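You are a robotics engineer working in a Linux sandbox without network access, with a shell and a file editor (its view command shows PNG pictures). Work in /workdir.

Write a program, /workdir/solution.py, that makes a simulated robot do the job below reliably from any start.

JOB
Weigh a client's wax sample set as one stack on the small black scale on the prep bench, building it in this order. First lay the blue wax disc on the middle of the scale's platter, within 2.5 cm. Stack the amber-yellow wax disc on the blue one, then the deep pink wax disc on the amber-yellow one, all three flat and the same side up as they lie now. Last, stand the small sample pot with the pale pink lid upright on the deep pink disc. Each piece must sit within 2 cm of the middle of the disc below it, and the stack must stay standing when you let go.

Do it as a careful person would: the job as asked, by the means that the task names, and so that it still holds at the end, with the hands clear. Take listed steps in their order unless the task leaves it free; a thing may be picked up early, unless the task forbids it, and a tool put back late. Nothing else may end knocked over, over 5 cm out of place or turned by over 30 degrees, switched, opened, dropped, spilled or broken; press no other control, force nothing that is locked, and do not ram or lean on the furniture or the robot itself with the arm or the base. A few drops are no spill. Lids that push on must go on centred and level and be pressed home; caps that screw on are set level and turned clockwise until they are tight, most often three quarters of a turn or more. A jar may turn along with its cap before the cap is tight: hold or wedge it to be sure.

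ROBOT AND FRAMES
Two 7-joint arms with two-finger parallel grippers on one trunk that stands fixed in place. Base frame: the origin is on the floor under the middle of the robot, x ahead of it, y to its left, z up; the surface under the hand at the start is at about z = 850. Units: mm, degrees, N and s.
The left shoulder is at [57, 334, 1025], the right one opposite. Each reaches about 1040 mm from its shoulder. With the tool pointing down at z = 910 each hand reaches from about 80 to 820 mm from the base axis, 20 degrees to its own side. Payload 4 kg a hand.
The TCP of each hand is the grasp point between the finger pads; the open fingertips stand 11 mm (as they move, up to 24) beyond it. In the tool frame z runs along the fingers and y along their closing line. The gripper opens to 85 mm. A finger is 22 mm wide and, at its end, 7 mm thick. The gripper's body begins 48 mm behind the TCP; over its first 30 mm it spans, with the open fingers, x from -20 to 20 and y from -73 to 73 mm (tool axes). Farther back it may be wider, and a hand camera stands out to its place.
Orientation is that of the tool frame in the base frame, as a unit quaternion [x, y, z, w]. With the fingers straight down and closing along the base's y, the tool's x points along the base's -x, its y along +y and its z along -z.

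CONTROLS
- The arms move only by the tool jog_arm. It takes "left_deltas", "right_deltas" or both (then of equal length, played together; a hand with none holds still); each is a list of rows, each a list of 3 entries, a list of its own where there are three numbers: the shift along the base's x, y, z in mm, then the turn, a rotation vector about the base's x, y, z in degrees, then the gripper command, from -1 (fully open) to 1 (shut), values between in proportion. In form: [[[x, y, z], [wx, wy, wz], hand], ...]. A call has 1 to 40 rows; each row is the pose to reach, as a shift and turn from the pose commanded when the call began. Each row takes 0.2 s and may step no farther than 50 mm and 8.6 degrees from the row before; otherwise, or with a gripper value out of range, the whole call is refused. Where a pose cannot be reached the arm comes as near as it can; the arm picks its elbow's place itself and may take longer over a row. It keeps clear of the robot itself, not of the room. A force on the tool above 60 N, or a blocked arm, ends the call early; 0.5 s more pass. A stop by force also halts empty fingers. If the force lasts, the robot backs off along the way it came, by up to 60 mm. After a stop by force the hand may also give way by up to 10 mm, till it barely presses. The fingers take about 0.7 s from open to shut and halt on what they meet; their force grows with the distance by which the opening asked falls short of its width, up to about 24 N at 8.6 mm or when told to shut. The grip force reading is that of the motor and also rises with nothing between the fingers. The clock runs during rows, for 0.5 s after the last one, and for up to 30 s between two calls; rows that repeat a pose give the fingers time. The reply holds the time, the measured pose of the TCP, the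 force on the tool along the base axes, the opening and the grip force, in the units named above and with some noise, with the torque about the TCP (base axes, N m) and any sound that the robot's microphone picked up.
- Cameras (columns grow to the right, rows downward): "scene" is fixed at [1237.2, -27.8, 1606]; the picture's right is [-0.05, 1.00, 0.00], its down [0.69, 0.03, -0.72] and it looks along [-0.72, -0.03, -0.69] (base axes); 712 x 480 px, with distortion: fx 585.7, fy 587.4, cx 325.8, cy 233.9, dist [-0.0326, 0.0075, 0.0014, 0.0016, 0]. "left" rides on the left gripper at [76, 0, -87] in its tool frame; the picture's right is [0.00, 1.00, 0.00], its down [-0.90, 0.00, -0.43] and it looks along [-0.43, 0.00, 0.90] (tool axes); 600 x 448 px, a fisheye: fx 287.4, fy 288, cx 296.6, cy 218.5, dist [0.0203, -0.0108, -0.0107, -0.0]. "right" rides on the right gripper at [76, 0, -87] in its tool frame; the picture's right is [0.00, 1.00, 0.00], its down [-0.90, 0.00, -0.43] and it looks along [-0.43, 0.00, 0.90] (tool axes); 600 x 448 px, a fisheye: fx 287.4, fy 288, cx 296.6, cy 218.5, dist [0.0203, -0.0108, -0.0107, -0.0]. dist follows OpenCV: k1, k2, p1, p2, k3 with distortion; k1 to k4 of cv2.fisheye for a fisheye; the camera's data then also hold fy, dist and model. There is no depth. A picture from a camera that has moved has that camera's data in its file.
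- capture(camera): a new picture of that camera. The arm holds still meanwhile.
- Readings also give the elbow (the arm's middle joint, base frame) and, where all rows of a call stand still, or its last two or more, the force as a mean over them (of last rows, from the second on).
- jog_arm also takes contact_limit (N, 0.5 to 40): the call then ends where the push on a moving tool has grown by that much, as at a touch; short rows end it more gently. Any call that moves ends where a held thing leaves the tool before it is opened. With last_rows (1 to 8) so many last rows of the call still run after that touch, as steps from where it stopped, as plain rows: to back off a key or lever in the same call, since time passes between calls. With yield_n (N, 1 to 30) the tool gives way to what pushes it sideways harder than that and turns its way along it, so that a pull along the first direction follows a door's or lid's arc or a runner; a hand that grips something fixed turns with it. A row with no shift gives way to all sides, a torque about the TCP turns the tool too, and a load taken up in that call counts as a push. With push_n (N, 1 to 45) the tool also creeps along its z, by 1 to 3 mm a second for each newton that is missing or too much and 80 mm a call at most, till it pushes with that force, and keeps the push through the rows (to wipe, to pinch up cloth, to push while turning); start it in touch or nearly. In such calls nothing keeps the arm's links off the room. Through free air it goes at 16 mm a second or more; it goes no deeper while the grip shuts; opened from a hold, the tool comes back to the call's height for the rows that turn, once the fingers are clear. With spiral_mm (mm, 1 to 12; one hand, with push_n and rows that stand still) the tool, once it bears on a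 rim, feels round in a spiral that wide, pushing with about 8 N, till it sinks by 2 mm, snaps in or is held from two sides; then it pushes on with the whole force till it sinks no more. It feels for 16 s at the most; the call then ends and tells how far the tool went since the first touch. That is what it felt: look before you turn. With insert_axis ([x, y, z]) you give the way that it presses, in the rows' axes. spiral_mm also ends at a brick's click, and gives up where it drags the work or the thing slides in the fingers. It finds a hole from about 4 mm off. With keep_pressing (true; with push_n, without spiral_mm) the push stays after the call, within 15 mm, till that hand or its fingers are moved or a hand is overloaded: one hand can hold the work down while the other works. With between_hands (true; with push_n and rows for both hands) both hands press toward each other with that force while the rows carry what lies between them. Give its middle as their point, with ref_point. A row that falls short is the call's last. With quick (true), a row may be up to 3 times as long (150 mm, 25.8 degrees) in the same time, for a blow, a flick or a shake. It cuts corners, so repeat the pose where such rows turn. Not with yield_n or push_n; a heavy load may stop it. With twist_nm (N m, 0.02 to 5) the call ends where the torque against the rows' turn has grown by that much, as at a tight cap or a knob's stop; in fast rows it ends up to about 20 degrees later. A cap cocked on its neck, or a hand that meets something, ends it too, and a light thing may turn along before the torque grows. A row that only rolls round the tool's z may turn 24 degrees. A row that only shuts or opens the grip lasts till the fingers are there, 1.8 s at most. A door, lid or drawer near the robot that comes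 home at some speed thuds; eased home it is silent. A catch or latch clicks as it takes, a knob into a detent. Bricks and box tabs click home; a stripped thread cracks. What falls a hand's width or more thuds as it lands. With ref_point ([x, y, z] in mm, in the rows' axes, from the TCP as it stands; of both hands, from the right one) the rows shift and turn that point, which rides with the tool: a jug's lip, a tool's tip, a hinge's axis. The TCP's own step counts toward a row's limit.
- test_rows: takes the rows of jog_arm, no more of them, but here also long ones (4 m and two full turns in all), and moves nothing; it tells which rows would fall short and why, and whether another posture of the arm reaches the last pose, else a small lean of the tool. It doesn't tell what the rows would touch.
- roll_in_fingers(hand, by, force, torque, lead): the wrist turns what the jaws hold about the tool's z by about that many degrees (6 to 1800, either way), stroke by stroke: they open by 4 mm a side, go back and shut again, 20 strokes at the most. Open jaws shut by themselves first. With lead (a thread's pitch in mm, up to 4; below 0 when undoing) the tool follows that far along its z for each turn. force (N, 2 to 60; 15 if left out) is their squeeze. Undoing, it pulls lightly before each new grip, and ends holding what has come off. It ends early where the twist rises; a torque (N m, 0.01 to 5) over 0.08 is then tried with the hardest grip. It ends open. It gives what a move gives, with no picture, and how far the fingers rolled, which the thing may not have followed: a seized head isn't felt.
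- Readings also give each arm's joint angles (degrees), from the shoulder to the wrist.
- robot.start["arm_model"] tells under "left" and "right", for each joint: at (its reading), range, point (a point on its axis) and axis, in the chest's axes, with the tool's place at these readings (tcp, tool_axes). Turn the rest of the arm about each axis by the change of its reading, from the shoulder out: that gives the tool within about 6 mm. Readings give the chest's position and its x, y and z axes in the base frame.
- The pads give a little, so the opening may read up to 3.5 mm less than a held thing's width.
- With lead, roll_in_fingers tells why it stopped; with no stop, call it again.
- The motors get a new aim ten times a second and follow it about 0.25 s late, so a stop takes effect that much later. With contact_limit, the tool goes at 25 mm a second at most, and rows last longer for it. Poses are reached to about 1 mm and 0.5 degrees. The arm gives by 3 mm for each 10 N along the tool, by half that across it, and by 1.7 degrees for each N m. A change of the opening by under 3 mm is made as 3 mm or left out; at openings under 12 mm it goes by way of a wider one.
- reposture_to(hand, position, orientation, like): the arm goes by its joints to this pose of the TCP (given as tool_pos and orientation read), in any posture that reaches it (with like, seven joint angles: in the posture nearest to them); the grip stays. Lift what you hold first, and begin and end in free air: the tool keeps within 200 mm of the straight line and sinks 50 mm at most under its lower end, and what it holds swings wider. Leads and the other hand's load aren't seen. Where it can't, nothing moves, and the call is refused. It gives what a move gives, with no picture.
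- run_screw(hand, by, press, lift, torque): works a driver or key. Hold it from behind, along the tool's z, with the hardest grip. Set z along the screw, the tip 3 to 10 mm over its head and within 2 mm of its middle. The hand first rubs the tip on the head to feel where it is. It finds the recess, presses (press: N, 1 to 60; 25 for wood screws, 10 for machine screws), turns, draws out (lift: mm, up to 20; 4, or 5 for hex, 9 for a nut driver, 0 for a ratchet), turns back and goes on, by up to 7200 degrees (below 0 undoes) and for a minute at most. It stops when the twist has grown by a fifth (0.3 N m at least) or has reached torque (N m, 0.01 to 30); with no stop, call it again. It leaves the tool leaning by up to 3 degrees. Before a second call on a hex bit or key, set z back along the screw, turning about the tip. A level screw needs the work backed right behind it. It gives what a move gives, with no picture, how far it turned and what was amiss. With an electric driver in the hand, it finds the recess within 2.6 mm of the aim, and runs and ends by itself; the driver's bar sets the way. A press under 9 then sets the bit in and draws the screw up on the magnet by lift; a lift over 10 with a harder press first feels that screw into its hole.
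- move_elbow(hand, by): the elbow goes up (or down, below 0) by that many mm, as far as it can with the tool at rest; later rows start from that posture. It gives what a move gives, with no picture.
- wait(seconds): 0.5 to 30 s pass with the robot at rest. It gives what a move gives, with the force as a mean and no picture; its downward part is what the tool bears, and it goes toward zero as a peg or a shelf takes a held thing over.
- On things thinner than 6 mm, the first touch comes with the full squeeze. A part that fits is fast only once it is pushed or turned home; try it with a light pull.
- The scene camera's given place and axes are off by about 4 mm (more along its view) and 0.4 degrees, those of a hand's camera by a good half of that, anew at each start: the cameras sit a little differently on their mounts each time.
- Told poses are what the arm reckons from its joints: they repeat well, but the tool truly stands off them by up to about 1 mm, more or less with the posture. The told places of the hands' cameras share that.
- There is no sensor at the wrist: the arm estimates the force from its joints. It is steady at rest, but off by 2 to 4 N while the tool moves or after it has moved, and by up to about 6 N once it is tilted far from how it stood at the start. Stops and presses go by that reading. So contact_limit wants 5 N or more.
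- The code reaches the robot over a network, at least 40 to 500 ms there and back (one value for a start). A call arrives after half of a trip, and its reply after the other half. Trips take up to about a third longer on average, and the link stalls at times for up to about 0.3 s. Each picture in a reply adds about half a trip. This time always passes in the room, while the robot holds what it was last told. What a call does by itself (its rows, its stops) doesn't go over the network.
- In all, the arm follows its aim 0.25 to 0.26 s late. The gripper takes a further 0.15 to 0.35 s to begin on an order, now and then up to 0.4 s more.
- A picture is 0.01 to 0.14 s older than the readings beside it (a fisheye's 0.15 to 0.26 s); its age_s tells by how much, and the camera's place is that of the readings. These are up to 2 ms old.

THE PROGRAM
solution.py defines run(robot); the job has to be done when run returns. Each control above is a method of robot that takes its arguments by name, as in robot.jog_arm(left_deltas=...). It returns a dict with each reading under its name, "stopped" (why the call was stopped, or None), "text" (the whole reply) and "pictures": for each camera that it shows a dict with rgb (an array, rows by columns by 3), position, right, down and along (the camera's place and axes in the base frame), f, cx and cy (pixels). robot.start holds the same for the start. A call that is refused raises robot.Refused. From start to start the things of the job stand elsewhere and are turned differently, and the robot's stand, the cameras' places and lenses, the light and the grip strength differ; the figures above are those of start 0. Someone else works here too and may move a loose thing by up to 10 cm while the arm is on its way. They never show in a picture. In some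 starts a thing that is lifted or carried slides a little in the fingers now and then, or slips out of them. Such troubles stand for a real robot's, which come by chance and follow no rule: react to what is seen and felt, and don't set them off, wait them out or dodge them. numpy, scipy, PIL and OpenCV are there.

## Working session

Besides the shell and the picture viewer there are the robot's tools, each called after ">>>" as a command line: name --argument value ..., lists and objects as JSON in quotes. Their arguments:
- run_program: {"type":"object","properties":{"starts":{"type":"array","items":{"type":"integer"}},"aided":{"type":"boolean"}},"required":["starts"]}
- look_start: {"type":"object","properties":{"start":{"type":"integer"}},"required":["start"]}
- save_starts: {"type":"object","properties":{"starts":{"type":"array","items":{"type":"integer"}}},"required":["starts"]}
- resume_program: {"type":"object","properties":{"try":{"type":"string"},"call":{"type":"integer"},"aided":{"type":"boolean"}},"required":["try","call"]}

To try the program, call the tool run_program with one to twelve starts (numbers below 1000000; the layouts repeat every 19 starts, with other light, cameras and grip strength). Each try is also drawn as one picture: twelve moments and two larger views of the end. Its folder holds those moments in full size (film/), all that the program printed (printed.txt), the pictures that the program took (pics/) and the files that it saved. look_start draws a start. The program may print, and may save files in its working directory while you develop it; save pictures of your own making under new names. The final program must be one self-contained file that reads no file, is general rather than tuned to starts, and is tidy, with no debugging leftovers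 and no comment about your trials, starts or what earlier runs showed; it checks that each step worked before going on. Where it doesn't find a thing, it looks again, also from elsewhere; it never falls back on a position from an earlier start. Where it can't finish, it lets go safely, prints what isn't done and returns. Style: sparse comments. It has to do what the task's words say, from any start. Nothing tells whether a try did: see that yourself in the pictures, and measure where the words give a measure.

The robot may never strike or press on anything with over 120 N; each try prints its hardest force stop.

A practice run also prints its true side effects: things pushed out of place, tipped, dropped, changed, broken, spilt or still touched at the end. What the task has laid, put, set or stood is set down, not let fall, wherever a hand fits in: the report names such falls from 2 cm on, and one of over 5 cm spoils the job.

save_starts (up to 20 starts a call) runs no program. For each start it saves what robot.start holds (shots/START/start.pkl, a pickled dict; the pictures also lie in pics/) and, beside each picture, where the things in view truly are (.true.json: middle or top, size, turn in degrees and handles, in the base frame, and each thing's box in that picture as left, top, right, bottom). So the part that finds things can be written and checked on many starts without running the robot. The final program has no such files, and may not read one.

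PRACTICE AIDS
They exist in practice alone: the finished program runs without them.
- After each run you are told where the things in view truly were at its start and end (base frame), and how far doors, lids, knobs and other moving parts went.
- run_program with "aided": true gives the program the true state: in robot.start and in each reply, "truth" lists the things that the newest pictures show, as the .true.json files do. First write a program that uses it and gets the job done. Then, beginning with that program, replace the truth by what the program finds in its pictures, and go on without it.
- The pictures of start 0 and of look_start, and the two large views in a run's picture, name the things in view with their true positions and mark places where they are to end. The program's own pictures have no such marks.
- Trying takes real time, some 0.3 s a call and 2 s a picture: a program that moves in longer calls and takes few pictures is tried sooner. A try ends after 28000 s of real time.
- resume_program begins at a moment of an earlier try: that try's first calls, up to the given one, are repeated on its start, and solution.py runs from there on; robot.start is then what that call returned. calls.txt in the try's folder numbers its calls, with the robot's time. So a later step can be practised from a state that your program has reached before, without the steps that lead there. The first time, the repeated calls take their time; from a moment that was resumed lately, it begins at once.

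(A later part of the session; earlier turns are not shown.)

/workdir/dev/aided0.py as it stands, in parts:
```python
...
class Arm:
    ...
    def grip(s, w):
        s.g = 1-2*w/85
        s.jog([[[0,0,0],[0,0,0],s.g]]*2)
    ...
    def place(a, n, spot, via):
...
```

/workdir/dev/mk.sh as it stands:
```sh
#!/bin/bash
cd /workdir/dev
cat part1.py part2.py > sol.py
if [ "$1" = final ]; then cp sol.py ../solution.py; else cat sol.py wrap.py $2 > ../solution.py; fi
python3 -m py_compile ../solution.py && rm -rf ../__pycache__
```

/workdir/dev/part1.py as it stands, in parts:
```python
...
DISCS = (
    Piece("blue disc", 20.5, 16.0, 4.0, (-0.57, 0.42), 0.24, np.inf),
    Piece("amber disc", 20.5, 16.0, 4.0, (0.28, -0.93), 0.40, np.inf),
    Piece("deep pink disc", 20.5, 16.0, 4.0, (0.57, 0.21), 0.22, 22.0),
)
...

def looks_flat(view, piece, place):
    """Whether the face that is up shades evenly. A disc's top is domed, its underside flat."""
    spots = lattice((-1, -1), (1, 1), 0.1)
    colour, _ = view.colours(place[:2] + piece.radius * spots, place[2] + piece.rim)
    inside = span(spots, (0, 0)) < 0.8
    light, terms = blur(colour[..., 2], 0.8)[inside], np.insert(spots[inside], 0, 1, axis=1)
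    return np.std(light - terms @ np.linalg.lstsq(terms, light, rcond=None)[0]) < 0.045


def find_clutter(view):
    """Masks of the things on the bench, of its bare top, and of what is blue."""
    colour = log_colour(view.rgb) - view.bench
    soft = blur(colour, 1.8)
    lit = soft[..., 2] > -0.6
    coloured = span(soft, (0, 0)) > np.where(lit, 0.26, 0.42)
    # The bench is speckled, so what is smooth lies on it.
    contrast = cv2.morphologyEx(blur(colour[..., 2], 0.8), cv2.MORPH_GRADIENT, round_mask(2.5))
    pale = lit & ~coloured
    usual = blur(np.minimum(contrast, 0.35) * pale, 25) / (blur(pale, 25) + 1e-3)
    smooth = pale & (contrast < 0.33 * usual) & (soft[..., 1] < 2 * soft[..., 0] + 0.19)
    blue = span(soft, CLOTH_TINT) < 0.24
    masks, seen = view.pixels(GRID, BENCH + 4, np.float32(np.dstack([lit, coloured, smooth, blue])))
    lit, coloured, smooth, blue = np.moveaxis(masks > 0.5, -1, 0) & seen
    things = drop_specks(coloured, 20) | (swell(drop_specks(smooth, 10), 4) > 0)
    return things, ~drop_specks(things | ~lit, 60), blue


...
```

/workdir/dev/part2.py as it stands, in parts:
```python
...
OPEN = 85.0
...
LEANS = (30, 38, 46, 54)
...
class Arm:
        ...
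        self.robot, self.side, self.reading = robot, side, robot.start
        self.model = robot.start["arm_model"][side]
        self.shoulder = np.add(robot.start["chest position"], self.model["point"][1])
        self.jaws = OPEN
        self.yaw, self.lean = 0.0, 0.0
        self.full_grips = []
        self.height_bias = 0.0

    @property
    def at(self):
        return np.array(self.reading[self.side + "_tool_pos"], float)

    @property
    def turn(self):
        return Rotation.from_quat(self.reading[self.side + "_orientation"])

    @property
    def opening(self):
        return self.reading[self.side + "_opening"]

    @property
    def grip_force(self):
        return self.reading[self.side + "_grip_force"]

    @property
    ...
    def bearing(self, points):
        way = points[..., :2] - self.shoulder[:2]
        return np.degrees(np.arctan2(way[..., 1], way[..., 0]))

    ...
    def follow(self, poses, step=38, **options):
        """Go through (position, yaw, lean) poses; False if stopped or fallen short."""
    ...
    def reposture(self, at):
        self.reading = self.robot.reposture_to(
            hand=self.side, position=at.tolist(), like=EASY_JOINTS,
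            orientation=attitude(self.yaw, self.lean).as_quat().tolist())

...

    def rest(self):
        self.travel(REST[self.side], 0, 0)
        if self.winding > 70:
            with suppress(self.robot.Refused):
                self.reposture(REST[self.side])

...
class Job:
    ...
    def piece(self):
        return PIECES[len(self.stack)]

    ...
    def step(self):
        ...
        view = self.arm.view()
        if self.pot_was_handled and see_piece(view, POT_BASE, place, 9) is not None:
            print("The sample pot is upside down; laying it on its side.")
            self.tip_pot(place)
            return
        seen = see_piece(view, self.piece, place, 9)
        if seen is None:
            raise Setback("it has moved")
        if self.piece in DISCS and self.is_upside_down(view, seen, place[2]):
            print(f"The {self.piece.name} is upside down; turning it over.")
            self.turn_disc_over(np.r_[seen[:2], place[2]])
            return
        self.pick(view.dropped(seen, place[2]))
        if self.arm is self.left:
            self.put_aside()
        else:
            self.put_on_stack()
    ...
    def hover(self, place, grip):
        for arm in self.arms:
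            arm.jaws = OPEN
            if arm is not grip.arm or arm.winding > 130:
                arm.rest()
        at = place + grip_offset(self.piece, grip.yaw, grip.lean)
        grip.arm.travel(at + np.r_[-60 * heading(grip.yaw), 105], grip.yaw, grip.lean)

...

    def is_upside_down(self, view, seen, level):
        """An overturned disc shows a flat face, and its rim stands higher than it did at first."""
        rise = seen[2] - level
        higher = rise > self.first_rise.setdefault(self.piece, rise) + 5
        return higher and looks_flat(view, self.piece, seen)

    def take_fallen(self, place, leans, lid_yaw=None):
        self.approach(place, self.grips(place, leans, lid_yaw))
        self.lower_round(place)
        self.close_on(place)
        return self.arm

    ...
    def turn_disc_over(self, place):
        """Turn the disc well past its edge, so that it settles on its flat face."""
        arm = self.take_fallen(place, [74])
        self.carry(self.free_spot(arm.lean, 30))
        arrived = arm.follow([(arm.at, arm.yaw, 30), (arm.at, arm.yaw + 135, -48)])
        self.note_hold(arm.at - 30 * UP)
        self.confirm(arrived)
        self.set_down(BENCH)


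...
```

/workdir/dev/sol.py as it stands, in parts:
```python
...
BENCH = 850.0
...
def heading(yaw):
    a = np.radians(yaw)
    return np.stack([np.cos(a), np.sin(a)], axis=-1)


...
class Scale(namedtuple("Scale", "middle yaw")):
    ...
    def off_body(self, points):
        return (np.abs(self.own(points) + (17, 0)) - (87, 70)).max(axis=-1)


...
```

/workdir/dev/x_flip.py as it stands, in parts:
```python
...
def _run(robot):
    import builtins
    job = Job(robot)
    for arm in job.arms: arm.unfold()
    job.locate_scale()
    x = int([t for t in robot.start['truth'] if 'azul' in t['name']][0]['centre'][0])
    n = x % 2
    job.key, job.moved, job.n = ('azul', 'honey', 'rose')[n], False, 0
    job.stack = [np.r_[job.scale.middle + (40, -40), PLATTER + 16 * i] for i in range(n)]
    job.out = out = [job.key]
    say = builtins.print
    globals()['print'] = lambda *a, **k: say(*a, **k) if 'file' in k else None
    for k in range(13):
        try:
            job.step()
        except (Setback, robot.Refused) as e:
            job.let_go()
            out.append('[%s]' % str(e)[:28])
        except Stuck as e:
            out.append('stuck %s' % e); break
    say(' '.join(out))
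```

```bash
cd /workdir/dev && cp part1.py part1_v25.py && python3 - <<'E'
s=open('part1.py').read()
a=s.index("def looks_flat"); b=s.index("def find_clutter")
open('part1.py','w').write(s[:a]+s[b:])
s=open('part2.py').read()
def rep(a,b):
    global s
    assert s.count(a)==1,(s.count(a),a)
    s=s.replace(a,b)
a=s.index("    def is_upside_down"); b=s.index("    def take_fallen")
s=s[:a]+'''    def is_upside_down(self, rise):
        """A disc is widest at its foot, so overturned it seems to stand higher than at first."""
        first = self.first_rise.setdefault((self.arm, self.piece), rise)
        return self.piece in DISCS and rise > first + 6.5

'''+s[b:]
rep("if self.piece in DISCS and self.is_upside_down(view, seen, place[2]):","if self.is_upside_down(seen[2] - place[2]):")
rep("self.take_fallen(place, [74])","self.take_fallen(place, [66])")
rep("arm.yaw + 135, -48)","arm.yaw + 135, -54)")
open('part2.py','w').write(s)
E
./mk.sh dev x_flip.py
```

```text
(no output)
```

>>> run_program --starts '[201,208,209]' --aided true

```text
start 201: the program ran to its end; ended at 430 s after 185 calls; force stops 0; side effects: none; picture: runs/027_start201/film.png
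truly, at the start (base frame, mm): azulene wax tablet middle [547.0, 235.0, 858.0], turned 27.0 degrees; bench scale pan top [810.0, -220.0, 883.0], turned -90.0 degrees; honey wax tablet middle [674.0, -23.0, 858.0], turned 92.0 degrees; rose wax tablet middle [514.0, 139.0, 858.0], turned -124.0 degrees; sample pot of cream middle [641.0, 208.0, 859.0], turned 152.0 degrees; bench cloth middle [537.0, -148.0, 853.0], its own corners [[647.0, -241.0, 853.0], [632.0, -44.0, 854.0], [434.0, -58.0, 853.0], [449.0, -255.0, 853.0]], 100% lying open; open tub of contact gel middle [760.0, 290.0, 875.0], turned -90.0 degrees; bench scale tare button middle [724.0, -266.0, 875.0], slid to -0.0 (shut 0.0, open 3.0); gel spatula middle [740.0, 80.0, 855.0], turned 94.0 degrees; prep bench end stack top drawer middle [617.0, -89.0, 698.0], slid to 0.0 (shut 0.0, open 343.0); bench scale middle [793.0, -220.0, 861.0], turned -90.0 degrees; prep bench second-row stack top drawer middle [617.0, 372.0, 698.0], slid to -0.0 (shut 0.0, open 343.0); bench scale platter middle [812.0, -220.0, 881.0], slid to 0.4 (shut 0.0, open 6.0); clay brush middle [815.0, 70.0, 856.0], turned 87.0 degrees
truly, at the end (base frame, mm): azulene wax tablet middle [547.0, 235.0, 858.0], turned 27.0 degrees; bench scale pan top [810.0, -220.0, 883.0], turned -90.0 degrees; honey wax tablet middle [766.0, -95.0, 858.0], turned -122.0 degrees; rose wax tablet middle [514.0, 139.0, 858.0], turned -124.0 degrees; sample pot of cream middle [641.0, 208.0, 859.0], turned 152.0 degrees; bench scale platter middle [812.0, -220.0, 881.0], slid to 0.4 (shut 0.0, open 6.0); bench scale middle [793.0, -220.0, 861.0], turned -90.0 degrees; vial of black lash tint middle [950.0, -90.0, 883.0], turned -110.0 degrees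; bench scale tare button middle [724.0, -266.0, 875.0], slid to -0.0 (shut 0.0, open 3.0); cordless firming wand power switch middle [910.0, 58.0, 882.0], turned to -7.0 degrees (shut -7.0, open 7.0); clay brush middle [815.0, 70.0, 856.0], turned 87.0 degrees; cordless firming wand middle [910.0, 71.0, 866.0], turned -90.0 degrees; gel spatula middle [724.0, 79.0, 855.0], turned 86.0 degrees; label printer print button middle [1105.0, -230.0, 942.0], slid to -0.0 (shut 0.0, open 3.0); bench cloth middle [537.0, -148.0, 853.0], its own corners [[647.0, -241.0, 853.0], [632.0, -44.0, 854.0], [434.0, -58.0, 853.0], [449.0, -255.0, 853.0]], 100% lying open; label printer middle [1128.0, -200.0, 906.0], turned -90.0 degrees
truly, parts that move: bench scale tare button slides from 0 (shut) to 3 (open) mm: -0 at the start, -0 to -0 on the way, -0 at the end; prep bench end stack top drawer slides from 0 (shut) to 343 (open) mm: 0 at the start, 0 to 0 on the way, 0 at the end; prep bench second-row stack top drawer slides from 0 (shut) to 343 (open) mm: -0 at the start, -0 to -0 on the way, -0 at the end; bench scale platter slides from 0 (shut) to 6 (open) mm: 0.4 at the start, 0.4 to 1.8 on the way, 0.4 at the end; cordless firming wand power switch turns from -7 (shut) to 7 (open) degrees: -7 at the start, -7 to -7 on the way, -7 at the end; label printer print button slides from 0 (shut) to 3 (open) mm: -0 at the start, -0 to -0 on the way, -0 at the end; prep bench end stack second drawer slides from 0 (shut) to 343 (open) mm: 0 at the start, 0 to 0 on the way, 0 at the end
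honey 0 180 to1 180 0 [the hand could not go on wit] [the hand could not get over ] [it has moved] 180 to2 180 0 180 to0 180 [it slipped out of the finger] 180 to1 180

start 208: the program ran to its end; ended at 485 s after 189 calls; force stops 0; side effects: none; picture: runs/027_start208/film.png
truly, at the start (base frame, mm): azulene wax tablet middle [518.0, 204.0, 858.0], turned 170.0 degrees; bench scale pan top [860.0, -220.0, 883.0], turned -90.0 degrees; honey wax tablet middle [703.0, 10.0, 858.0], turned -70.0 degrees; rose wax tablet middle [513.0, 458.0, 858.0], turned -31.0 degrees; sample pot of cream middle [688.0, 233.0, 859.0], turned 53.0 degrees; bench cloth middle [587.0, -148.0, 853.0], its own corners [[697.0, -241.0, 853.0], [682.0, -44.0, 854.0], [484.0, -58.0, 853.0], [499.0, -255.0, 853.0]], 100% lying open; bench scale tare button middle [774.0, -266.0, 875.0], slid to -0.0 (shut 0.0, open 3.0); prep bench end stack top drawer middle [667.0, -89.0, 698.0], slid to 0.0 (shut 0.0, open 343.0); gel spatula middle [790.0, 80.0, 855.0], turned 94.0 degrees
truly, at the end (base frame, mm): azulene wax tablet middle [799.0, -98.0, 858.0], turned 12.0 degrees; bench scale pan top [860.0, -220.0, 883.0], turned -90.0 degrees; honey wax tablet middle [703.0, 10.0, 858.0], turned -70.0 degrees; rose wax tablet middle [513.0, 458.0, 858.0], turned -31.0 degrees; sample pot of cream middle [688.0, 233.0, 859.0], turned 53.0 degrees; bench scale platter middle [862.0, -220.0, 881.0], slid to 0.4 (shut 0.0, open 6.0); bench scale middle [843.0, -220.0, 861.0], turned -90.0 degrees; vial of black lash tint middle [1000.0, -90.0, 883.0], turned -110.0 degrees; bench scale tare button middle [774.0, -266.0, 875.0], slid to -0.0 (shut 0.0, open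 3.0); cordless firming wand power switch middle [960.0, 58.0, 882.0], turned to -7.0 degrees (shut -7.0, open 7.0); clay brush middle [865.0, 70.0, 856.0], turned 87.0 degrees; gel spatula middle [790.0, 80.0, 855.0], turned 94.0 degrees; cordless firming wand middle [960.0, 71.0, 866.0], turned -90.0 degrees; bench cloth middle [587.0, -148.0, 853.0], its own corners [[697.0, -241.0, 853.0], [682.0, -44.0, 854.0], [484.0, -58.0, 853.0], [499.0, -255.0, 853.0]], 100% lying open; label printer print button middle [1155.0, -230.0, 942.0], slid to -0.0 (shut 0.0, open 3.0); prep bench end stack top drawer middle [667.0, -89.0, 698.0], slid to 0.0 (shut 0.0, open 343.0)
truly, parts that move: bench scale tare button slides from 0 (shut) to 3 (open) mm: -0 at the start, -0 to -0 on the way, -0 at the end; prep bench end stack top drawer slides from 0 (shut) to 343 (open) mm: 0 at the start, 0 to 0 on the way, 0 at the end; bench scale platter slides from 0 (shut) to 6 (open) mm: 0.4 at the start, 0.4 to 1.2 on the way, 0.4 at the end; cordless firming wand power switch turns from -7 (shut) to 7 (open) degrees: -7 at the start, -7 to -7 on the way, -7 at the end; prep bench second-row stack top drawer slides from 0 (shut) to 343 (open) mm: -0 at the start, -0 to -0 on the way, -0 at the end; prep bench second-row stack second drawer slides from 0 (shut) to 343 (open) mm: 0 at the start, 0 to 0 on the way, 0 at the end; prep bench end stack second drawer slides from 0 (shut) to 343 (open) mm: 0 at the start, 0 to 0 on the way, 0 at the end; label printer print button slides from 0 (shut) to 3 (open) mm: -0 at the start, -0 to -0 on the way, -0 at the end
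azul 0 180 to1 180 0 180 to2 180 [the hand could not get over ] 0 180 to0 180 0 180 to1 180

start 209: the program ran to its end; ended at 464 s after 185 calls; force stops 0; side effects: azulene wax tablet tipped; picture: runs/027_start209/film.png
truly, at the start (base frame, mm): azulene wax tablet middle [522.0, 136.0, 858.0], turned -109.0 degrees; bench scale pan top [810.0, -270.0, 883.0], turned -90.0 degrees; honey wax tablet middle [529.0, 38.0, 858.0], turned -104.0 degrees; rose wax tablet middle [439.0, 129.0, 858.0], turned -6.0 degrees; sample pot of cream middle [622.0, 188.0, 859.0], turned -109.0 degrees; bench cloth middle [537.0, -198.0, 853.0], its own corners [[647.0, -291.0, 853.0], [632.0, -94.0, 854.0], [434.0, -108.0, 853.0], [449.0, -305.0, 853.0]], 100% lying open; gel spatula middle [740.0, 30.0, 855.0], turned 94.0 degrees; bench scale tare button middle [724.0, -316.0, 875.0], slid to -0.0 (shut 0.0, open 3.0); prep bench end stack top drawer middle [617.0, -139.0, 698.0], slid to 0.0 (shut 0.0, open 343.0); open tub of contact gel middle [760.0, 240.0, 875.0], turned -90.0 degrees; bench scale middle [793.0, -270.0, 861.0], turned -90.0 degrees
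truly, at the end (base frame, mm): azulene wax tablet middle [781.0, -232.0, 891.0], turned -164.0 degrees; bench scale pan top [810.0, -270.0, 883.0], turned -90.0 degrees; honey wax tablet middle [529.0, 38.0, 858.0], turned -104.0 degrees; rose wax tablet middle [440.0, 129.0, 858.0], turned -6.0 degrees; sample pot of cream middle [652.0, 277.0, 859.0], turned -106.0 degrees; bench scale tare button middle [724.0, -316.0, 875.0], slid to -0.0 (shut 0.0, open 3.0); bench scale platter middle [812.0, -270.0, 881.0], slid to 0.5 (shut 0.0, open 6.0); bench scale middle [793.0, -270.0, 861.0], turned -90.0 degrees; bench cloth middle [537.0, -198.0, 853.0], its own corners [[647.0, -291.0, 853.0], [632.0, -94.0, 854.0], [434.0, -108.0, 853.0], [449.0, -305.0, 853.0]], 100% lying open; vial of black lash tint middle [950.0, -140.0, 883.0], turned -110.0 degrees; gel spatula middle [740.0, 30.0, 855.0], turned 94.0 degrees; clay brush middle [815.0, 20.0, 856.0], turned 87.0 degrees; cordless firming wand power switch middle [910.0, 8.0, 882.0], turned to -7.0 degrees (shut -7.0, open 7.0); prep bench end stack top drawer middle [617.0, -139.0, 698.0], slid to 0.0 (shut 0.0, open 343.0); cordless firming wand middle [910.0, 21.0, 866.0], turned -90.0 degrees; compress cloth middle [739.0, -545.0, 818.0], its own corners [[682.0, -675.0, 815.0], [686.0, -675.0, 821.0], [690.0, -417.0, 821.0], [685.0, -417.0, 815.0]], 51% lying open
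truly, parts that move: bench scale tare button slides from 0 (shut) to 3 (open) mm: -0 at the start, -0 to -0 on the way, -0 at the end; prep bench end stack top drawer slides from 0 (shut) to 343 (open) mm: 0 at the start, 0 to 0 on the way, 0 at the end; bench scale platter slides from 0 (shut) to 6 (open) mm: 0.4 at the start, 0.4 to 1.2 on the way, 0.5 at the end; cordless firming wand power switch turns from -7 (shut) to 7 (open) degrees: -7 at the start, -7 to -7 on the way, -7 at the end; prep bench second-row stack top drawer slides from 0 (shut) to 343 (open) mm: -0 at the start, -0 to -0 on the way, -0 at the end; prep bench second-row stack second drawer slides from 0 (shut) to 343 (open) mm: 0 at the start, 0 to 0 on the way, 0 at the end; label printer print button slides from 0 (shut) to 3 (open) mm: -0 at the start, -0 to -0 on the way, -0 at the end; prep bench end stack second drawer slides from 0 (shut) to 343 (open) mm: 0 at the start, 0 to 0 on the way, 0 at the end
azul 0 [it slipped out of the finger] 0 [it slipped out of the finger] 180 to1 180 0 [the hand could not go on wit] 180 to2 180 [the hand could not get over ] 0 [it slipped out of the finger] 0 [it slipped out of the finger] 0 [something is under the finge] 0 180 to0
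```

```bash
cd /workdir; for s in 201 208 209; do echo == $s; grep -n -h "stopped\|short\|REFUSED\|reposture\|thud" runs/027_start$s/trace.txt | grep -v "set_down" | sed 's/turn_disc_over/TDO/; s/take_fallen/tf/' | cut -c1-250; grep -h "turn_disc_over>set_down [0-9][0-9]" runs/027_start$s/trace.txt | awk '{print $7}' | tr '\n' ' '; echo; done; grep -n -o "PIC [0-9]* \|samp\[[^]]*\]" runs/027_start209/trace.txt | paste - - | awk '{k=$3$4; sub(/^[0-9]*:/,"",k)} k!=p {print} {p=k}' | head
```

```text
== 201
40:95.0 r TDO>tf>approach>hover>travel 14 [736.5, -76.5, 952.6] 85.2 0.2 [1.0, -1.4, -1.0] [72, 85, 105, 85, 96, -51, -175]  ['right hand out of reach, approached as far as the arm can: row 10 (row 10: joint 7 at its end (1 is at the shoulder); short
41:101.5 r TDO>tf>approach>hover>travel>reposture reposture_to [718.3, -58.5, 976.4] 85.2 0.1 [-0.1, 0.9, -0.3] [68, 69, 62, 58, 10, 58, -88]  
56:REFUSED TDO>tf>approach>hover>rest>reposture reposture_to it found no way there; nothing moved
62:158.5 l TDO 28 [776.8, -88.0, 898.3] 40.8 28.7 [0.5, 0.2, 1.2] [24, 79, -72, 2, -124, -80, 143]  ['left hand out of reach, approached as far as the arm can: row 14 (row 14: joint 4 at its end (1 is at the shoulder); short by 2.0 mm and 7.0 degrees
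69:REFUSED locate_piece>look>hover>rest>reposture reposture_to it found no way there; nothing moved
72:REFUSED approach>hover>rest>reposture reposture_to it found no way there; nothing moved
74:183.5 r approach 4 [722.3, -88.1, 978.5] 55.2 0.0 [-0.1, -0.9, 0.4] [58, 76, 110, 69, 94, -84, -175]  ['right hand out of reach, approached as far as the arm can: row 1 (row 1: joint 7 at its end (1 is at the shoulder); short by 19.0 mm and 1.0 de
76:185.5 r let_go>release>withdraw 7 [720.5, -90.5, 987.5] 55.2 0.1 [-0.4, -0.2, 0.9] [57, 77, 115, 69, 91, -87, -175]  ['right hand out of reach, approached as far as the arm can: row 1 (row 1: joint 7 at its end (1 is at the shoulder); short by 11.
77:REFUSED locate_piece>look>hover>rest>reposture reposture_to it found no way there; nothing moved
80:REFUSED approach>hover>rest>reposture reposture_to it found no way there; nothing moved
81:191.1 r approach>hover>travel 9 [728.0, -93.0, 980.5] 85.2 0.0 [0.8, -0.6, -0.7] [56, 77, 113, 68, 92, -86, -175]  ['right hand out of reach, approached as far as the arm can: row 5 (row 5: joint 7 at its end (1 is at the shoulder); short by 7.0 m
82:202.4 r approach>hover>travel>reposture reposture_to [735.6, -59.4, 981.3] 85.2 0.1 [0.5, -0.2, 0.4] [45, 62, 52, 30, -18, 84, -63]  
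87:REFUSED locate_piece>look>hover>rest>reposture reposture_to it found no way there; nothing moved
90:223.7 l locate_piece>look>hover>rest>reposture reposture_to [330.0, 559.8, 1149.9] 85.2 0.0 [0.3, 0.0, 0.9] [-38, 5, 2, 82, 0, 93, 41]  
154:361.9 r TDO 28 [768.9, -101.3, 899.4] 15.2 0.1 [-0.3, -0.2, -0.3] [24, 58, -20, 56, 62, 64, 47] stopped in row 22 (right hand): the held thing left the tool; the commanded pose is now th 
872.0] 875.4] 873.6] 872.7] 875.1] 
== 208
3:16.0 l locate_scale>overviews>survey>rest>reposture reposture_to [329.5, 560.2, 1150.0] 85.1 0.0 [1.5, -0.3, -0.8] [-40, 6, 0, 82, 0, 93, 41]  
98:254.4 r approach>hover>travel 5 [601.1, 118.6, 981.2] 85.1 0.1 [-0.2, -1.1, 0.2] [77, 76, 112, 68, 93, -86, -175]  ['right hand out of reach, approached as far as the arm can: row 5 (row 5: joint 7 at its end (1 is at the shoulder); short by 3.0 m
99:255.9 r approach 4 [607.6, 120.7, 971.0] 55.1 0.0 [-0.2, -0.9, 2.5] [77, 75, 108, 68, 96, -82, -176]  ['right hand out of reach, approached as far as the arm can: row 1 (row 1: joint 7 at its end (1 is at the shoulder); short by 12.0 mm and 1.0 de
101:258.1 r let_go>release>withdraw 7 [606.7, 120.7, 973.3] 55.1 0.1 [0.2, -0.3, 0.5] [77, 76, 110, 68, 94, -84, -176]  ['right hand out of reach, approached as far as the arm can: row 1 (row 1: joint 7 at its end (1 is at the shoulder); short by 18.
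144:REFUSED locate_piece>look>hover>rest>reposture reposture_to it found no way there; nothing moved
147:364.2 r approach>hover>travel 5 [740.8, -92.7, 980.7] 85.1 0.0 [0.1, -1.0, 1.5] [56, 74, 108, 65, 95, -82, -175]  ['right hand out of reach, approached as far as the arm can: row 5 (row 5: joint 7 at its end (1 is at the shoulder); short by 5.0 m
148:373.9 r approach>hover>travel>reposture reposture_to [740.4, -88.6, 981.3] 85.1 0.1 [0.1, -0.3, 0.5] [33, 44, 12, 61, 12, 52, -44]  
163:412.9 r approach>hover>travel 9 [748.7, -93.3, 981.1] 85.1 0.3 [-0.9, -1.1, 1.0] [56, 77, 111, 66, 93, -81, -176]  ['right hand out of reach, approached as far as the arm can: row 5 (row 5: joint 7 at its end (1 is at the shoulder); short by 7.0 
164:424.4 r approach>hover>travel>reposture reposture_to [760.0, -59.1, 981.4] 85.1 0.0 [1.2, -1.5, 0.3] [46, 66, 55, 28, -14, 81, -67]  
872.2] 875.2] 872.6] 874.2] 872.4] 873.6] 872.1] 877.4] 
== 209
17:44.9 r TDO>carry 6 [586.2, 111.8, 899.2] 15.4 0.1 [2.5, 0.2, 2.0] [43, 45, 4, 115, 3, -46, -4] stopped in row 6 (right hand): the held thing left the tool; the commanded pose is now the 
30:74.0 r TDO 28 [586.0, 109.4, 899.4] 15.4 0.0 [1.7, -0.2, 1.4] [59, 48, 1, 87, 77, 47, 59] stopped in row 28 (right hand): the held thing left the tool; the commanded pose is now th 
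76:181.2 l TDO 28 [750.1, -139.7, 898.2] 40.3 40.7 [2.1, -0.6, 0.3] [30, 79, -107, 2, -86, -79, 147]  ['left hand out of reach, approached as far as the arm can: row 13 (row 13: joint 4 at its end (1 is at the shoulder); short by 2.0 mm and 7.0 degre
83:REFUSED locate_piece>look>hover>rest>reposture reposture_to it found no way there; nothing moved
86:REFUSED approach>hover>rest>reposture reposture_to it found no way there; nothing moved
98:244.1 l locate_piece>look>hover>rest>reposture reposture_to [330.3, 559.8, 1149.7] 85.1 0.1 [1.3, -2.5, 1.8] [-34, 5, 8, 82, -1, 93, 41]  
116:290.9 r approach 4 [464.6, 244.3, 976.5] 55.0 0.0 [0.0, -1.0, 0.9] [93, 76, 110, 69, 94, -84, -175]  ['right hand out of reach, approached as far as the arm can: row 1 (row 1: joint 7 at its end (1 is at the shoulder); short by 18.0 mm and 1.0 de
118:293.1 r let_go>release>withdraw 7 [463.0, 243.6, 985.6] 55.0 0.0 [0.5, -0.5, 0.5] [94, 74, 110, 69, 96, -83, -175]  ['right hand out of reach, approached as far as the arm can: row 1 (row 1: joint 7 at its end (1 is at the shoulder); short by 11.
121:297.4 r approach>hover>travel 9 [470.6, 244.5, 981.1] 85.1 0.0 [1.0, 0.5, -0.3] [92, 76, 112, 67, 92, -86, -176]  ['right hand out of reach, approached as far as the arm can: row 5 (row 5: joint 7 at its end (1 is at the shoulder); short by 6.0 m
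122:310.6 r approach>hover>travel>reposture reposture_to [456.5, 276.7, 981.2] 85.1 0.0 [0.8, -0.1, 1.2] [71, 58, 8, 32, 22, 82, -76]  
130:329.8 r TDO 28 [483.9, 256.1, 898.9] 15.4 0.0 [2.0, -1.4, 0.1] [49, 56, -36, 59, 61, 65, 21] stopped in row 17 (right hand): the held thing left the tool; the commanded pose is now th 
144:365.0 r TDO 28 [495.9, 218.0, 898.6] 15.4 0.1 [2.3, 0.1, 1.0] [65, 49, 8, 67, 23, 49, 37] stopped in row 17 (right hand): the held thing left the tool; the commanded pose is now th 
155:389.3 r TDO>tf>lower_round 7 [515.5, 181.6, 878.2] 54.7 0.0 [1.1, -0.6, 2.5] [85, 54, 29, 104, -61, -33, 10] stopped in row 7 (right hand): the force on the tool changed by as much as was asked; the  
874.4] 871.9] 872.3] 
3:PIC 0 	3:samp[622.0, 188.0, 859.0]
21:PIC 5 	21:samp[652.0, 277.0, 859.0]
```

```bash
cd /workdir/dev && python3 - <<'E'
s=open('part2.py').read()
def rep(a,b):
    global s
    assert s.count(a)==1,(s.count(a),a)
    s=s.replace(a,b)
rep('''    @property
    def winding(self):
        """How far the shoulder's two turning joints are from their middles."""
        return np.abs(self.reading[self.side + "_joint angles"])[[0, 2]].max()
''','''    @property
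    def joints(self):
        return np.array(self.reading[self.side + "_joint angles"])

    @property
    def winding(self):
        """How far the shoulder's two turning joints are from their middles."""
        return np.abs(self.joints[[0, 2]]).max()
''')
rep('''    def rest(self):
''','''    def right_wrist(self):
        """A wrist bent the wrong way soon meets its limits; change that high over the bench."""
        if self.joints[5] > 0:
            return
        yaw = self.bearing(self.at)
        high = np.r_[self.shoulder[:2] + 680 * heading(yaw), BENCH + 230]
        self.follow([(high, yaw, 30)])
        if self.joints[5] < 0:
            with suppress(self.robot.Refused):
                self.reposture(high)

    def rest(self):
'''.replace('right_wrist','unbend_wrist'))
rep('''            arm.jaws = OPEN
            if arm is not grip.arm''','''            arm.jaws = OPEN
            arm.unbend_wrist()
            if arm is not grip.arm''')
open('part2.py','w').write(s)
E
sed -i 's/for k in range(13)/for k in range(11)/' x_flip.py; ./mk.sh dev x_flip.py
```

```text
(no output)
```

>>> run_program --starts '[201,208,206]' --aided true

```text
start 201: the program ran to its end; ended at 390 s after 168 calls; force stops 0; side effects: none; picture: runs/028_start201/film.png
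truly, at the start (base frame, mm): azulene wax tablet middle [547.0, 235.0, 858.0], turned 27.0 degrees; bench scale pan top [810.0, -220.0, 883.0], turned -90.0 degrees; honey wax tablet middle [674.0, -23.0, 858.0], turned 92.0 degrees; rose wax tablet middle [514.0, 139.0, 858.0], turned -124.0 degrees; sample pot of cream middle [641.0, 208.0, 859.0], turned 152.0 degrees; bench cloth middle [537.0, -148.0, 853.0], its own corners [[647.0, -241.0, 853.0], [632.0, -44.0, 854.0], [434.0, -58.0, 853.0], [449.0, -255.0, 853.0]], 100% lying open; open tub of contact gel middle [760.0, 290.0, 875.0], turned -90.0 degrees; bench scale tare button middle [724.0, -266.0, 875.0], slid to -0.0 (shut 0.0, open 3.0); gel spatula middle [740.0, 80.0, 855.0], turned 94.0 degrees; prep bench end stack top drawer middle [617.0, -89.0, 698.0], slid to 0.0 (shut 0.0, open 343.0); bench scale middle [793.0, -220.0, 861.0], turned -90.0 degrees; prep bench second-row stack top drawer middle [617.0, 372.0, 698.0], slid to -0.0 (shut 0.0, open 343.0); bench scale platter middle [812.0, -220.0, 881.0], slid to 0.4 (shut 0.0, open 6.0); clay brush middle [815.0, 70.0, 856.0], turned 87.0 degrees
truly, at the end (base frame, mm): azulene wax tablet middle [547.0, 235.0, 858.0], turned 27.0 degrees; bench scale pan top [810.0, -220.0, 883.0], turned -90.0 degrees; honey wax tablet middle [777.0, -92.0, 858.0], turned -135.0 degrees; rose wax tablet middle [514.0, 139.0, 858.0], turned -124.0 degrees; sample pot of cream middle [641.0, 208.0, 859.0], turned 152.0 degrees; bench scale platter middle [812.0, -220.0, 881.0], slid to 0.4 (shut 0.0, open 6.0); bench scale middle [793.0, -220.0, 861.0], turned -90.0 degrees; vial of black lash tint middle [950.0, -90.0, 883.0], turned -110.0 degrees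; bench scale tare button middle [724.0, -266.0, 875.0], slid to -0.0 (shut 0.0, open 3.0); cordless firming wand power switch middle [910.0, 58.0, 882.0], turned to -7.0 degrees (shut -7.0, open 7.0); cordless firming wand middle [910.0, 71.0, 866.0], turned -90.0 degrees; clay brush middle [815.0, 70.0, 856.0], turned 87.0 degrees; gel spatula middle [739.0, 80.0, 855.0], turned 94.0 degrees; label printer print button middle [1105.0, -230.0, 942.0], slid to -0.0 (shut 0.0, open 3.0); bench cloth middle [537.0, -148.0, 853.0], its own corners [[647.0, -241.0, 853.0], [632.0, -44.0, 854.0], [434.0, -58.0, 853.0], [449.0, -255.0, 853.0]], 100% lying open; label printer middle [1128.0, -200.0, 906.0], turned -90.0 degrees
truly, parts that move: bench scale tare button slides from 0 (shut) to 3 (open) mm: -0 at the start, -0 to -0 on the way, -0 at the end; prep bench end stack top drawer slides from 0 (shut) to 343 (open) mm: 0 at the start, 0 to 0 on the way, 0 at the end; prep bench second-row stack top drawer slides from 0 (shut) to 343 (open) mm: -0 at the start, -0 to -0 on the way, -0 at the end; bench scale platter slides from 0 (shut) to 6 (open) mm: 0.4 at the start, 0.4 to 1.6 on the way, 0.4 at the end; cordless firming wand power switch turns from -7 (shut) to 7 (open) degrees: -7 at the start, -7 to -7 on the way, -7 at the end; label printer print button slides from 0 (shut) to 3 (open) mm: -0 at the start, -0 to -0 on the way, -0 at the end; prep bench end stack second drawer slides from 0 (shut) to 343 (open) mm: 0 at the start, 0 to 0 on the way, 0 at the end
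honey 0 180 to1 180 0 180 [it slipped out of the finger] 180 0 [it slipped out of the finger] 0 [it slipped out of the finger] 0 [it slipped out of the finger] 180 to0 180

start 208: the program ran to its end; ended at 467 s after 172 calls; force stops 0; side effects: azulene wax tablet tipped; picture: runs/028_start208/film.png
truly, at the start (base frame, mm): azulene wax tablet middle [518.0, 204.0, 858.0], turned 170.0 degrees; bench scale pan top [860.0, -220.0, 883.0], turned -90.0 degrees; honey wax tablet middle [703.0, 10.0, 858.0], turned -70.0 degrees; rose wax tablet middle [513.0, 458.0, 858.0], turned -31.0 degrees; sample pot of cream middle [688.0, 233.0, 859.0], turned 53.0 degrees; bench cloth middle [587.0, -148.0, 853.0], its own corners [[697.0, -241.0, 853.0], [682.0, -44.0, 854.0], [484.0, -58.0, 853.0], [499.0, -255.0, 853.0]], 100% lying open; bench scale tare button middle [774.0, -266.0, 875.0], slid to -0.0 (shut 0.0, open 3.0); prep bench end stack top drawer middle [667.0, -89.0, 698.0], slid to 0.0 (shut 0.0, open 343.0); gel spatula middle [790.0, 80.0, 855.0], turned 94.0 degrees
truly, at the end (base frame, mm): azulene wax tablet middle [819.0, -108.0, 858.0], turned 9.0 degrees; bench scale pan top [860.0, -220.0, 883.0], turned -90.0 degrees; honey wax tablet middle [703.0, 10.0, 858.0], turned -70.0 degrees; rose wax tablet middle [513.0, 458.0, 858.0], turned -31.0 degrees; sample pot of cream middle [688.0, 233.0, 859.0], turned 53.0 degrees; bench scale platter middle [862.0, -220.0, 881.0], slid to 0.4 (shut 0.0, open 6.0); bench scale middle [843.0, -220.0, 861.0], turned -90.0 degrees; bench scale tare button middle [774.0, -266.0, 875.0], slid to -0.0 (shut 0.0, open 3.0); bench cloth middle [587.0, -148.0, 853.0],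 its own corners [[697.0, -241.0, 853.0], [682.0, -44.0, 854.0], [484.0, -58.0, 853.0], [499.0, -255.0, 853.0]], 100% lying open; gel spatula middle [790.0, 80.0, 855.0], turned 94.0 degrees; clay brush middle [865.0, 70.0, 856.0], turned 87.0 degrees; vial of black lash tint middle [1000.0, -90.0, 883.0], turned -110.0 degrees; cordless firming wand power switch middle [960.0, 58.0, 882.0], turned to -7.0 degrees (shut -7.0, open 7.0); prep bench end stack top drawer middle [667.0, -89.0, 698.0], slid to 0.0 (shut 0.0, open 343.0); cordless firming wand middle [960.0, 71.0, 866.0], turned -90.0 degrees; compress cloth middle [789.0, -495.0, 818.0], its own corners [[732.0, -625.0, 815.0], [736.0, -625.0, 821.0], [740.0, -367.0, 821.0], [735.0, -367.0, 815.0]], 51% lying open
truly, parts that move: bench scale tare button slides from 0 (shut) to 3 (open) mm: -0 at the start, -0 to -0 on the way, -0 at the end; prep bench end stack top drawer slides from 0 (shut) to 343 (open) mm: 0 at the start, 0 to 0 on the way, 0 at the end; bench scale platter slides from 0 (shut) to 6 (open) mm: 0.4 at the start, 0.4 to 1.6 on the way, 0.4 at the end; cordless firming wand power switch turns from -7 (shut) to 7 (open) degrees: -7 at the start, -7 to -7 on the way, -7 at the end; prep bench second-row stack top drawer slides from 0 (shut) to 343 (open) mm: -0 at the start, -0 to -0 on the way, -0 at the end; prep bench second-row stack second drawer slides from 0 (shut) to 343 (open) mm: 0 at the start, 0 to 0 on the way, 0 at the end; prep bench end stack second drawer slides from 0 (shut) to 343 (open) mm: 0 at the start, 0 to 0 on the way, 0 at the end; label printer print button slides from 0 (shut) to 3 (open) mm: -0 at the start, -0 to -0 on the way, -0 at the end
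azul 0 180 to1 180 0 180 to2 180 0 180 to0 180 0 [the hand could not go on wit] 180 to1

start 206: the program ran to its end; ended at 419 s after 166 calls; force stops 0; side effects: honey wax tablet tipped; picture: runs/028_start206/film.png
truly, at the start (base frame, mm): azulene wax tablet middle [521.0, 143.0, 858.0], turned 134.0 degrees; bench scale pan top [810.0, -170.0, 883.0], turned -90.0 degrees; honey wax tablet middle [658.0, 227.0, 858.0], turned 122.0 degrees; rose wax tablet middle [608.0, 410.0, 858.0], turned -124.0 degrees; sample pot of cream middle [853.0, -36.0, 859.0], turned 171.0 degrees; bench cloth middle [537.0, -98.0, 853.0], its own corners [[647.0, -191.0, 853.0], [632.0, 6.0, 854.0], [434.0, -8.0, 853.0], [449.0, -205.0, 853.0]], 100% lying open; bench scale tare button middle [724.0, -216.0, 875.0], slid to -0.0 (shut 0.0, open 3.0); gel spatula middle [740.0, 130.0, 855.0], turned 94.0 degrees; bench scale middle [793.0, -170.0, 861.0], turned -90.0 degrees; bench scale platter middle [812.0, -170.0, 881.0], slid to 0.4 (shut 0.0, open 6.0); prep bench end stack top drawer middle [617.0, -39.0, 698.0], slid to 0.0 (shut 0.0, open 343.0)
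truly, at the end (base frame, mm): azulene wax tablet middle [521.0, 143.0, 858.0], turned 134.0 degrees; bench scale pan top [810.0, -170.0, 883.0], turned -90.0 degrees; honey wax tablet middle [765.0, -13.0, 858.0], turned -73.0 degrees; rose wax tablet middle [608.0, 410.0, 858.0], turned -124.0 degrees; sample pot of cream middle [853.0, -36.0, 859.0], turned 171.0 degrees; vial of black lash tint middle [950.0, -40.0, 883.0], turned -110.0 degrees; bench scale platter middle [812.0, -170.0, 881.0], slid to 0.4 (shut 0.0, open 6.0); bench scale middle [793.0, -170.0, 861.0], turned -90.0 degrees; cordless firming wand power switch middle [910.0, 108.0, 882.0], turned to -7.0 degrees (shut -7.0, open 7.0); clay brush middle [815.0, 120.0, 856.0], turned 87.0 degrees; cordless firming wand middle [910.0, 121.0, 866.0], turned -90.0 degrees; gel spatula middle [740.0, 130.0, 855.0], turned 94.0 degrees; bench scale tare button middle [724.0, -216.0, 875.0], slid to -0.0 (shut 0.0, open 3.0); bench cloth middle [537.0, -98.0, 853.0], its own corners [[647.0, -191.0, 853.0], [632.0, 6.0, 854.0], [434.0, -8.0, 853.0], [449.0, -205.0, 853.0]], 100% lying open; label printer print button middle [1105.0, -180.0, 942.0], slid to -0.0 (shut 0.0, open 3.0); wand dock middle [1114.0, 100.0, 870.0], turned -90.0 degrees
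truly, parts that move: bench scale tare button slides from 0 (shut) to 3 (open) mm: -0 at the start, -0 to -0 on the way, -0 at the end; bench scale platter slides from 0 (shut) to 6 (open) mm: 0.4 at the start, 0.4 to 1.5 on the way, 0.4 at the end; prep bench end stack top drawer slides from 0 (shut) to 343 (open) mm: 0 at the start, 0 to 0 on the way, 0 at the end; cordless firming wand power switch turns from -7 (shut) to 7 (open) degrees: -7 at the start, -7 to -7 on the way, -7 at the end; prep bench second-row stack top drawer slides from 0 (shut) to 343 (open) mm: -0 at the start, -0 to -0 on the way, -0 at the end; label printer print button slides from 0 (shut) to 3 (open) mm: -0 at the start, -0 to -0 on the way, -0 at the end; prep bench second-row stack second drawer slides from 0 (shut) to 343 (open) mm: 0 at the start, 0 to 0 on the way, 0 at the end
honey 0 180 to1 180 0 180 to2 180 [it has moved] 0 180 to0 180 0
```

```bash
cd /workdir && for s in 201 208 206; do echo == $s; grep -n -h "short\|REFUSED\|reposture\|unbend" runs/028_start$s/trace.txt | sed 's/turn_disc_over/TDO/; s/take_fallen/tf/' | cut -c1-215; done; cat > dev/x_left.py <<'E'

_grips = Job.grips
def _new_grips(self, place, leans=LEANS, lid_yaw=None):
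    got = list(_grips(self, place, leans, lid_yaw))
    done = self.__dict__.setdefault('relayed', set())
    left = [g for g in got if g.arm is self.left]
    if self.scale and left and self.piece not in done and self.scale.off_body(place) > 0:
        return left
    return got
Job.grips = _new_grips
_aside = Job.put_aside
def _new_aside(self):
    self.relayed.add(self.piece); print('relay', self.arm.side, self.piece.name); _aside(self)
Job.put_aside = _new_aside
E
dev/mk.sh dev x_left.py
```

```text
== 201
23:62.0 r locate_piece>look>hover>unbend_wrist 22 [649.8, 2.4, 1079.7] 85.2 0.0 [-0.1, -0.7, 0.4] [65, 48, 84, 70, 114, -74, -144]  
24:71.3 r locate_piece>look>hover>unbend_wrist>reposture reposture_to [650.0, 2.7, 1080.5] 85.2 0.1 [-0.2, -0.9, 1.2] [12, 34, -32, 66, 24, 56, -14]  
70:181.2 r locate_piece>look>hover>unbend_wrist 22 [710.8, -139.5, 1080.1] 85.2 0.2 [0.3, -1.7, -0.1] [51, 50, 88, 69, 110, -78, -143]  
71:191.3 r locate_piece>look>hover>unbend_wrist>reposture reposture_to [711.1, -138.8, 1079.9] 85.2 0.1 [-0.5, 0.2, 0.6] [34, 32, 33, 68, -25, 55, 16]  
128:301.7 r locate_piece>look>hover>unbend_wrist 6 [604.1, 71.0, 1080.0] 85.2 0.0 [-0.7, 0.0, 0.4] [30, 31, -12, 67, 8, 53, -5]  
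== 208
3:16.1 l locate_scale>overviews>survey>rest>reposture reposture_to [329.7, 560.1, 1150.0] 85.1 0.0 [1.1, -0.3, -0.9] [-36, 5, 6, 82, -1, 93, 42]  
64:179.2 r locate_piece>look>hover>unbend_wrist 22 [720.0, -164.3, 1080.3] 85.1 0.1 [0.8, -0.8, 1.0] [49, 47, 82, 68, 115, -74, -144]  
65:190.5 r locate_piece>look>hover>unbend_wrist>reposture reposture_to [719.5, -164.3, 1079.9] 85.1 0.1 [-0.2, 0.2, 0.2] [30, 32, 30, 67, -23, 56, 15]  
138:367.1 r locate_piece>look>hover>unbend_wrist 22 [719.9, -165.0, 1080.3] 85.1 0.2 [1.3, -0.7, 0.9] [49, 54, 94, 68, 104, -82, -142]  
139:377.8 r locate_piece>look>hover>unbend_wrist>reposture reposture_to [719.6, -165.5, 1079.6] 85.1 0.1 [-0.9, 0.6, 1.1] [31, 32, 31, 68, -24, 55, 16]  
151:405.6 l TDO 28 [784.8, -79.7, 898.7] 40.0 37.9 [-0.9, -0.1, -0.7] [25, 79, -97, 1, -97, -80, 146]  ['left hand out of reach, approached as far as the arm can: row 13 (row 13: joint 4 at its end (1 is at the shou
152:407.8 l let_go>set_down 27 [783.5, -79.0, 896.0] 40.0 37.8 [-0.6, -0.3, -1.6] [23, 80, -106, 2, -92, -80, 136]  ['left hand out of reach, approached as far as the arm can: row 4 (row 4: joint 4 at its end (1 is 
157:425.2 l locate_piece>look>hover>unbend_wrist 22 [630.6, -31.0, 1079.7] 85.1 0.0 [1.3, 0.3, 0.2] [5, 70, -118, 66, -77, -101, 141]  
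158:434.9 l locate_piece>look>hover>unbend_wrist>reposture reposture_to [630.8, -30.3, 1080.6] 85.1 0.0 [-1.1, -1.2, -0.2] [15, 33, -32, 67, 25, 55, -15]  
== 206
23:62.9 r locate_piece>look>hover>unbend_wrist 22 [597.0, 85.6, 1080.9] 85.1 0.0 [-0.7, 0.4, -0.4] [72, 47, 81, 68, 117, -74, -145]  
24:71.6 r locate_piece>look>hover>unbend_wrist>reposture reposture_to [596.5, 84.8, 1080.4] 85.1 0.1 [-0.1, -0.4, 1.8] [20, 34, -33, 66, 26, 56, -15]  
52:133.9 r locate_piece>look>hover>unbend_wrist 22 [692.3, -79.7, 1080.2] 84.7 0.0 [-0.6, 0.3, -1.4] [56, 49, 84, 68, 113, -76, -144]  
53:143.6 r locate_piece>look>hover>unbend_wrist>reposture reposture_to [692.7, -79.9, 1080.6] 84.7 0.0 [-0.1, -2.0, -0.9] [6, 34, -29, 66, 22, 55, -13]  
68:178.1 r locate_piece>look>hover>unbend_wrist 22 [693.5, -82.0, 1079.9] 85.1 0.0 [2.0, 0.6, -0.9] [57, 50, 87, 69, 111, -77, -143]  
69:188.0 r locate_piece>look>hover>unbend_wrist>reposture reposture_to [693.2, -82.9, 1080.7] 85.1 0.0 [0.0, -0.5, -1.0] [5, 34, -30, 66, 23, 55, -14]  
97:248.8 r locate_piece>look>hover>unbend_wrist 22 [543.0, 146.2, 1079.8] 84.7 0.0 [-0.3, -1.2, -1.1] [79, 46, 80, 69, 118, -72, -145]  
98:259.2 r locate_piece>look>hover>unbend_wrist>reposture reposture_to [543.6, 145.6, 1079.4] 84.7 0.1 [0.6, -0.8, -0.6] [27, 34, -33, 66, 26, 55, -15]  
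122:303.9 r locate_piece>look>hover>unbend_wrist 22 [530.9, 157.2, 1078.7] 84.7 0.1 [-0.4, -1.6, 0.5] [81, 46, 80, 69, 117, -73, -145]  
123:312.9 r locate_piece>look>hover>unbend_wrist>reposture reposture_to [531.5, 157.3, 1079.5] 84.7 0.1 [0.6, -1.7, -1.7] [29, 34, -33, 66, 25, 56, -15]  
151:372.9 r locate_piece>look>hover>unbend_wrist 22 [695.5, -88.5, 1080.0] 85.1 0.1 [0.2, -1.2, -0.4] [55, 46, 79, 68, 118, -73, -146]  
152:386.0 r locate_piece>look>hover>unbend_wrist>reposture reposture_to [695.1, -88.1, 1079.4] 85.1 0.2 [-2.1, -1.5, -1.2] [3, 34, -35, 66, 27, 56, -16]  
```

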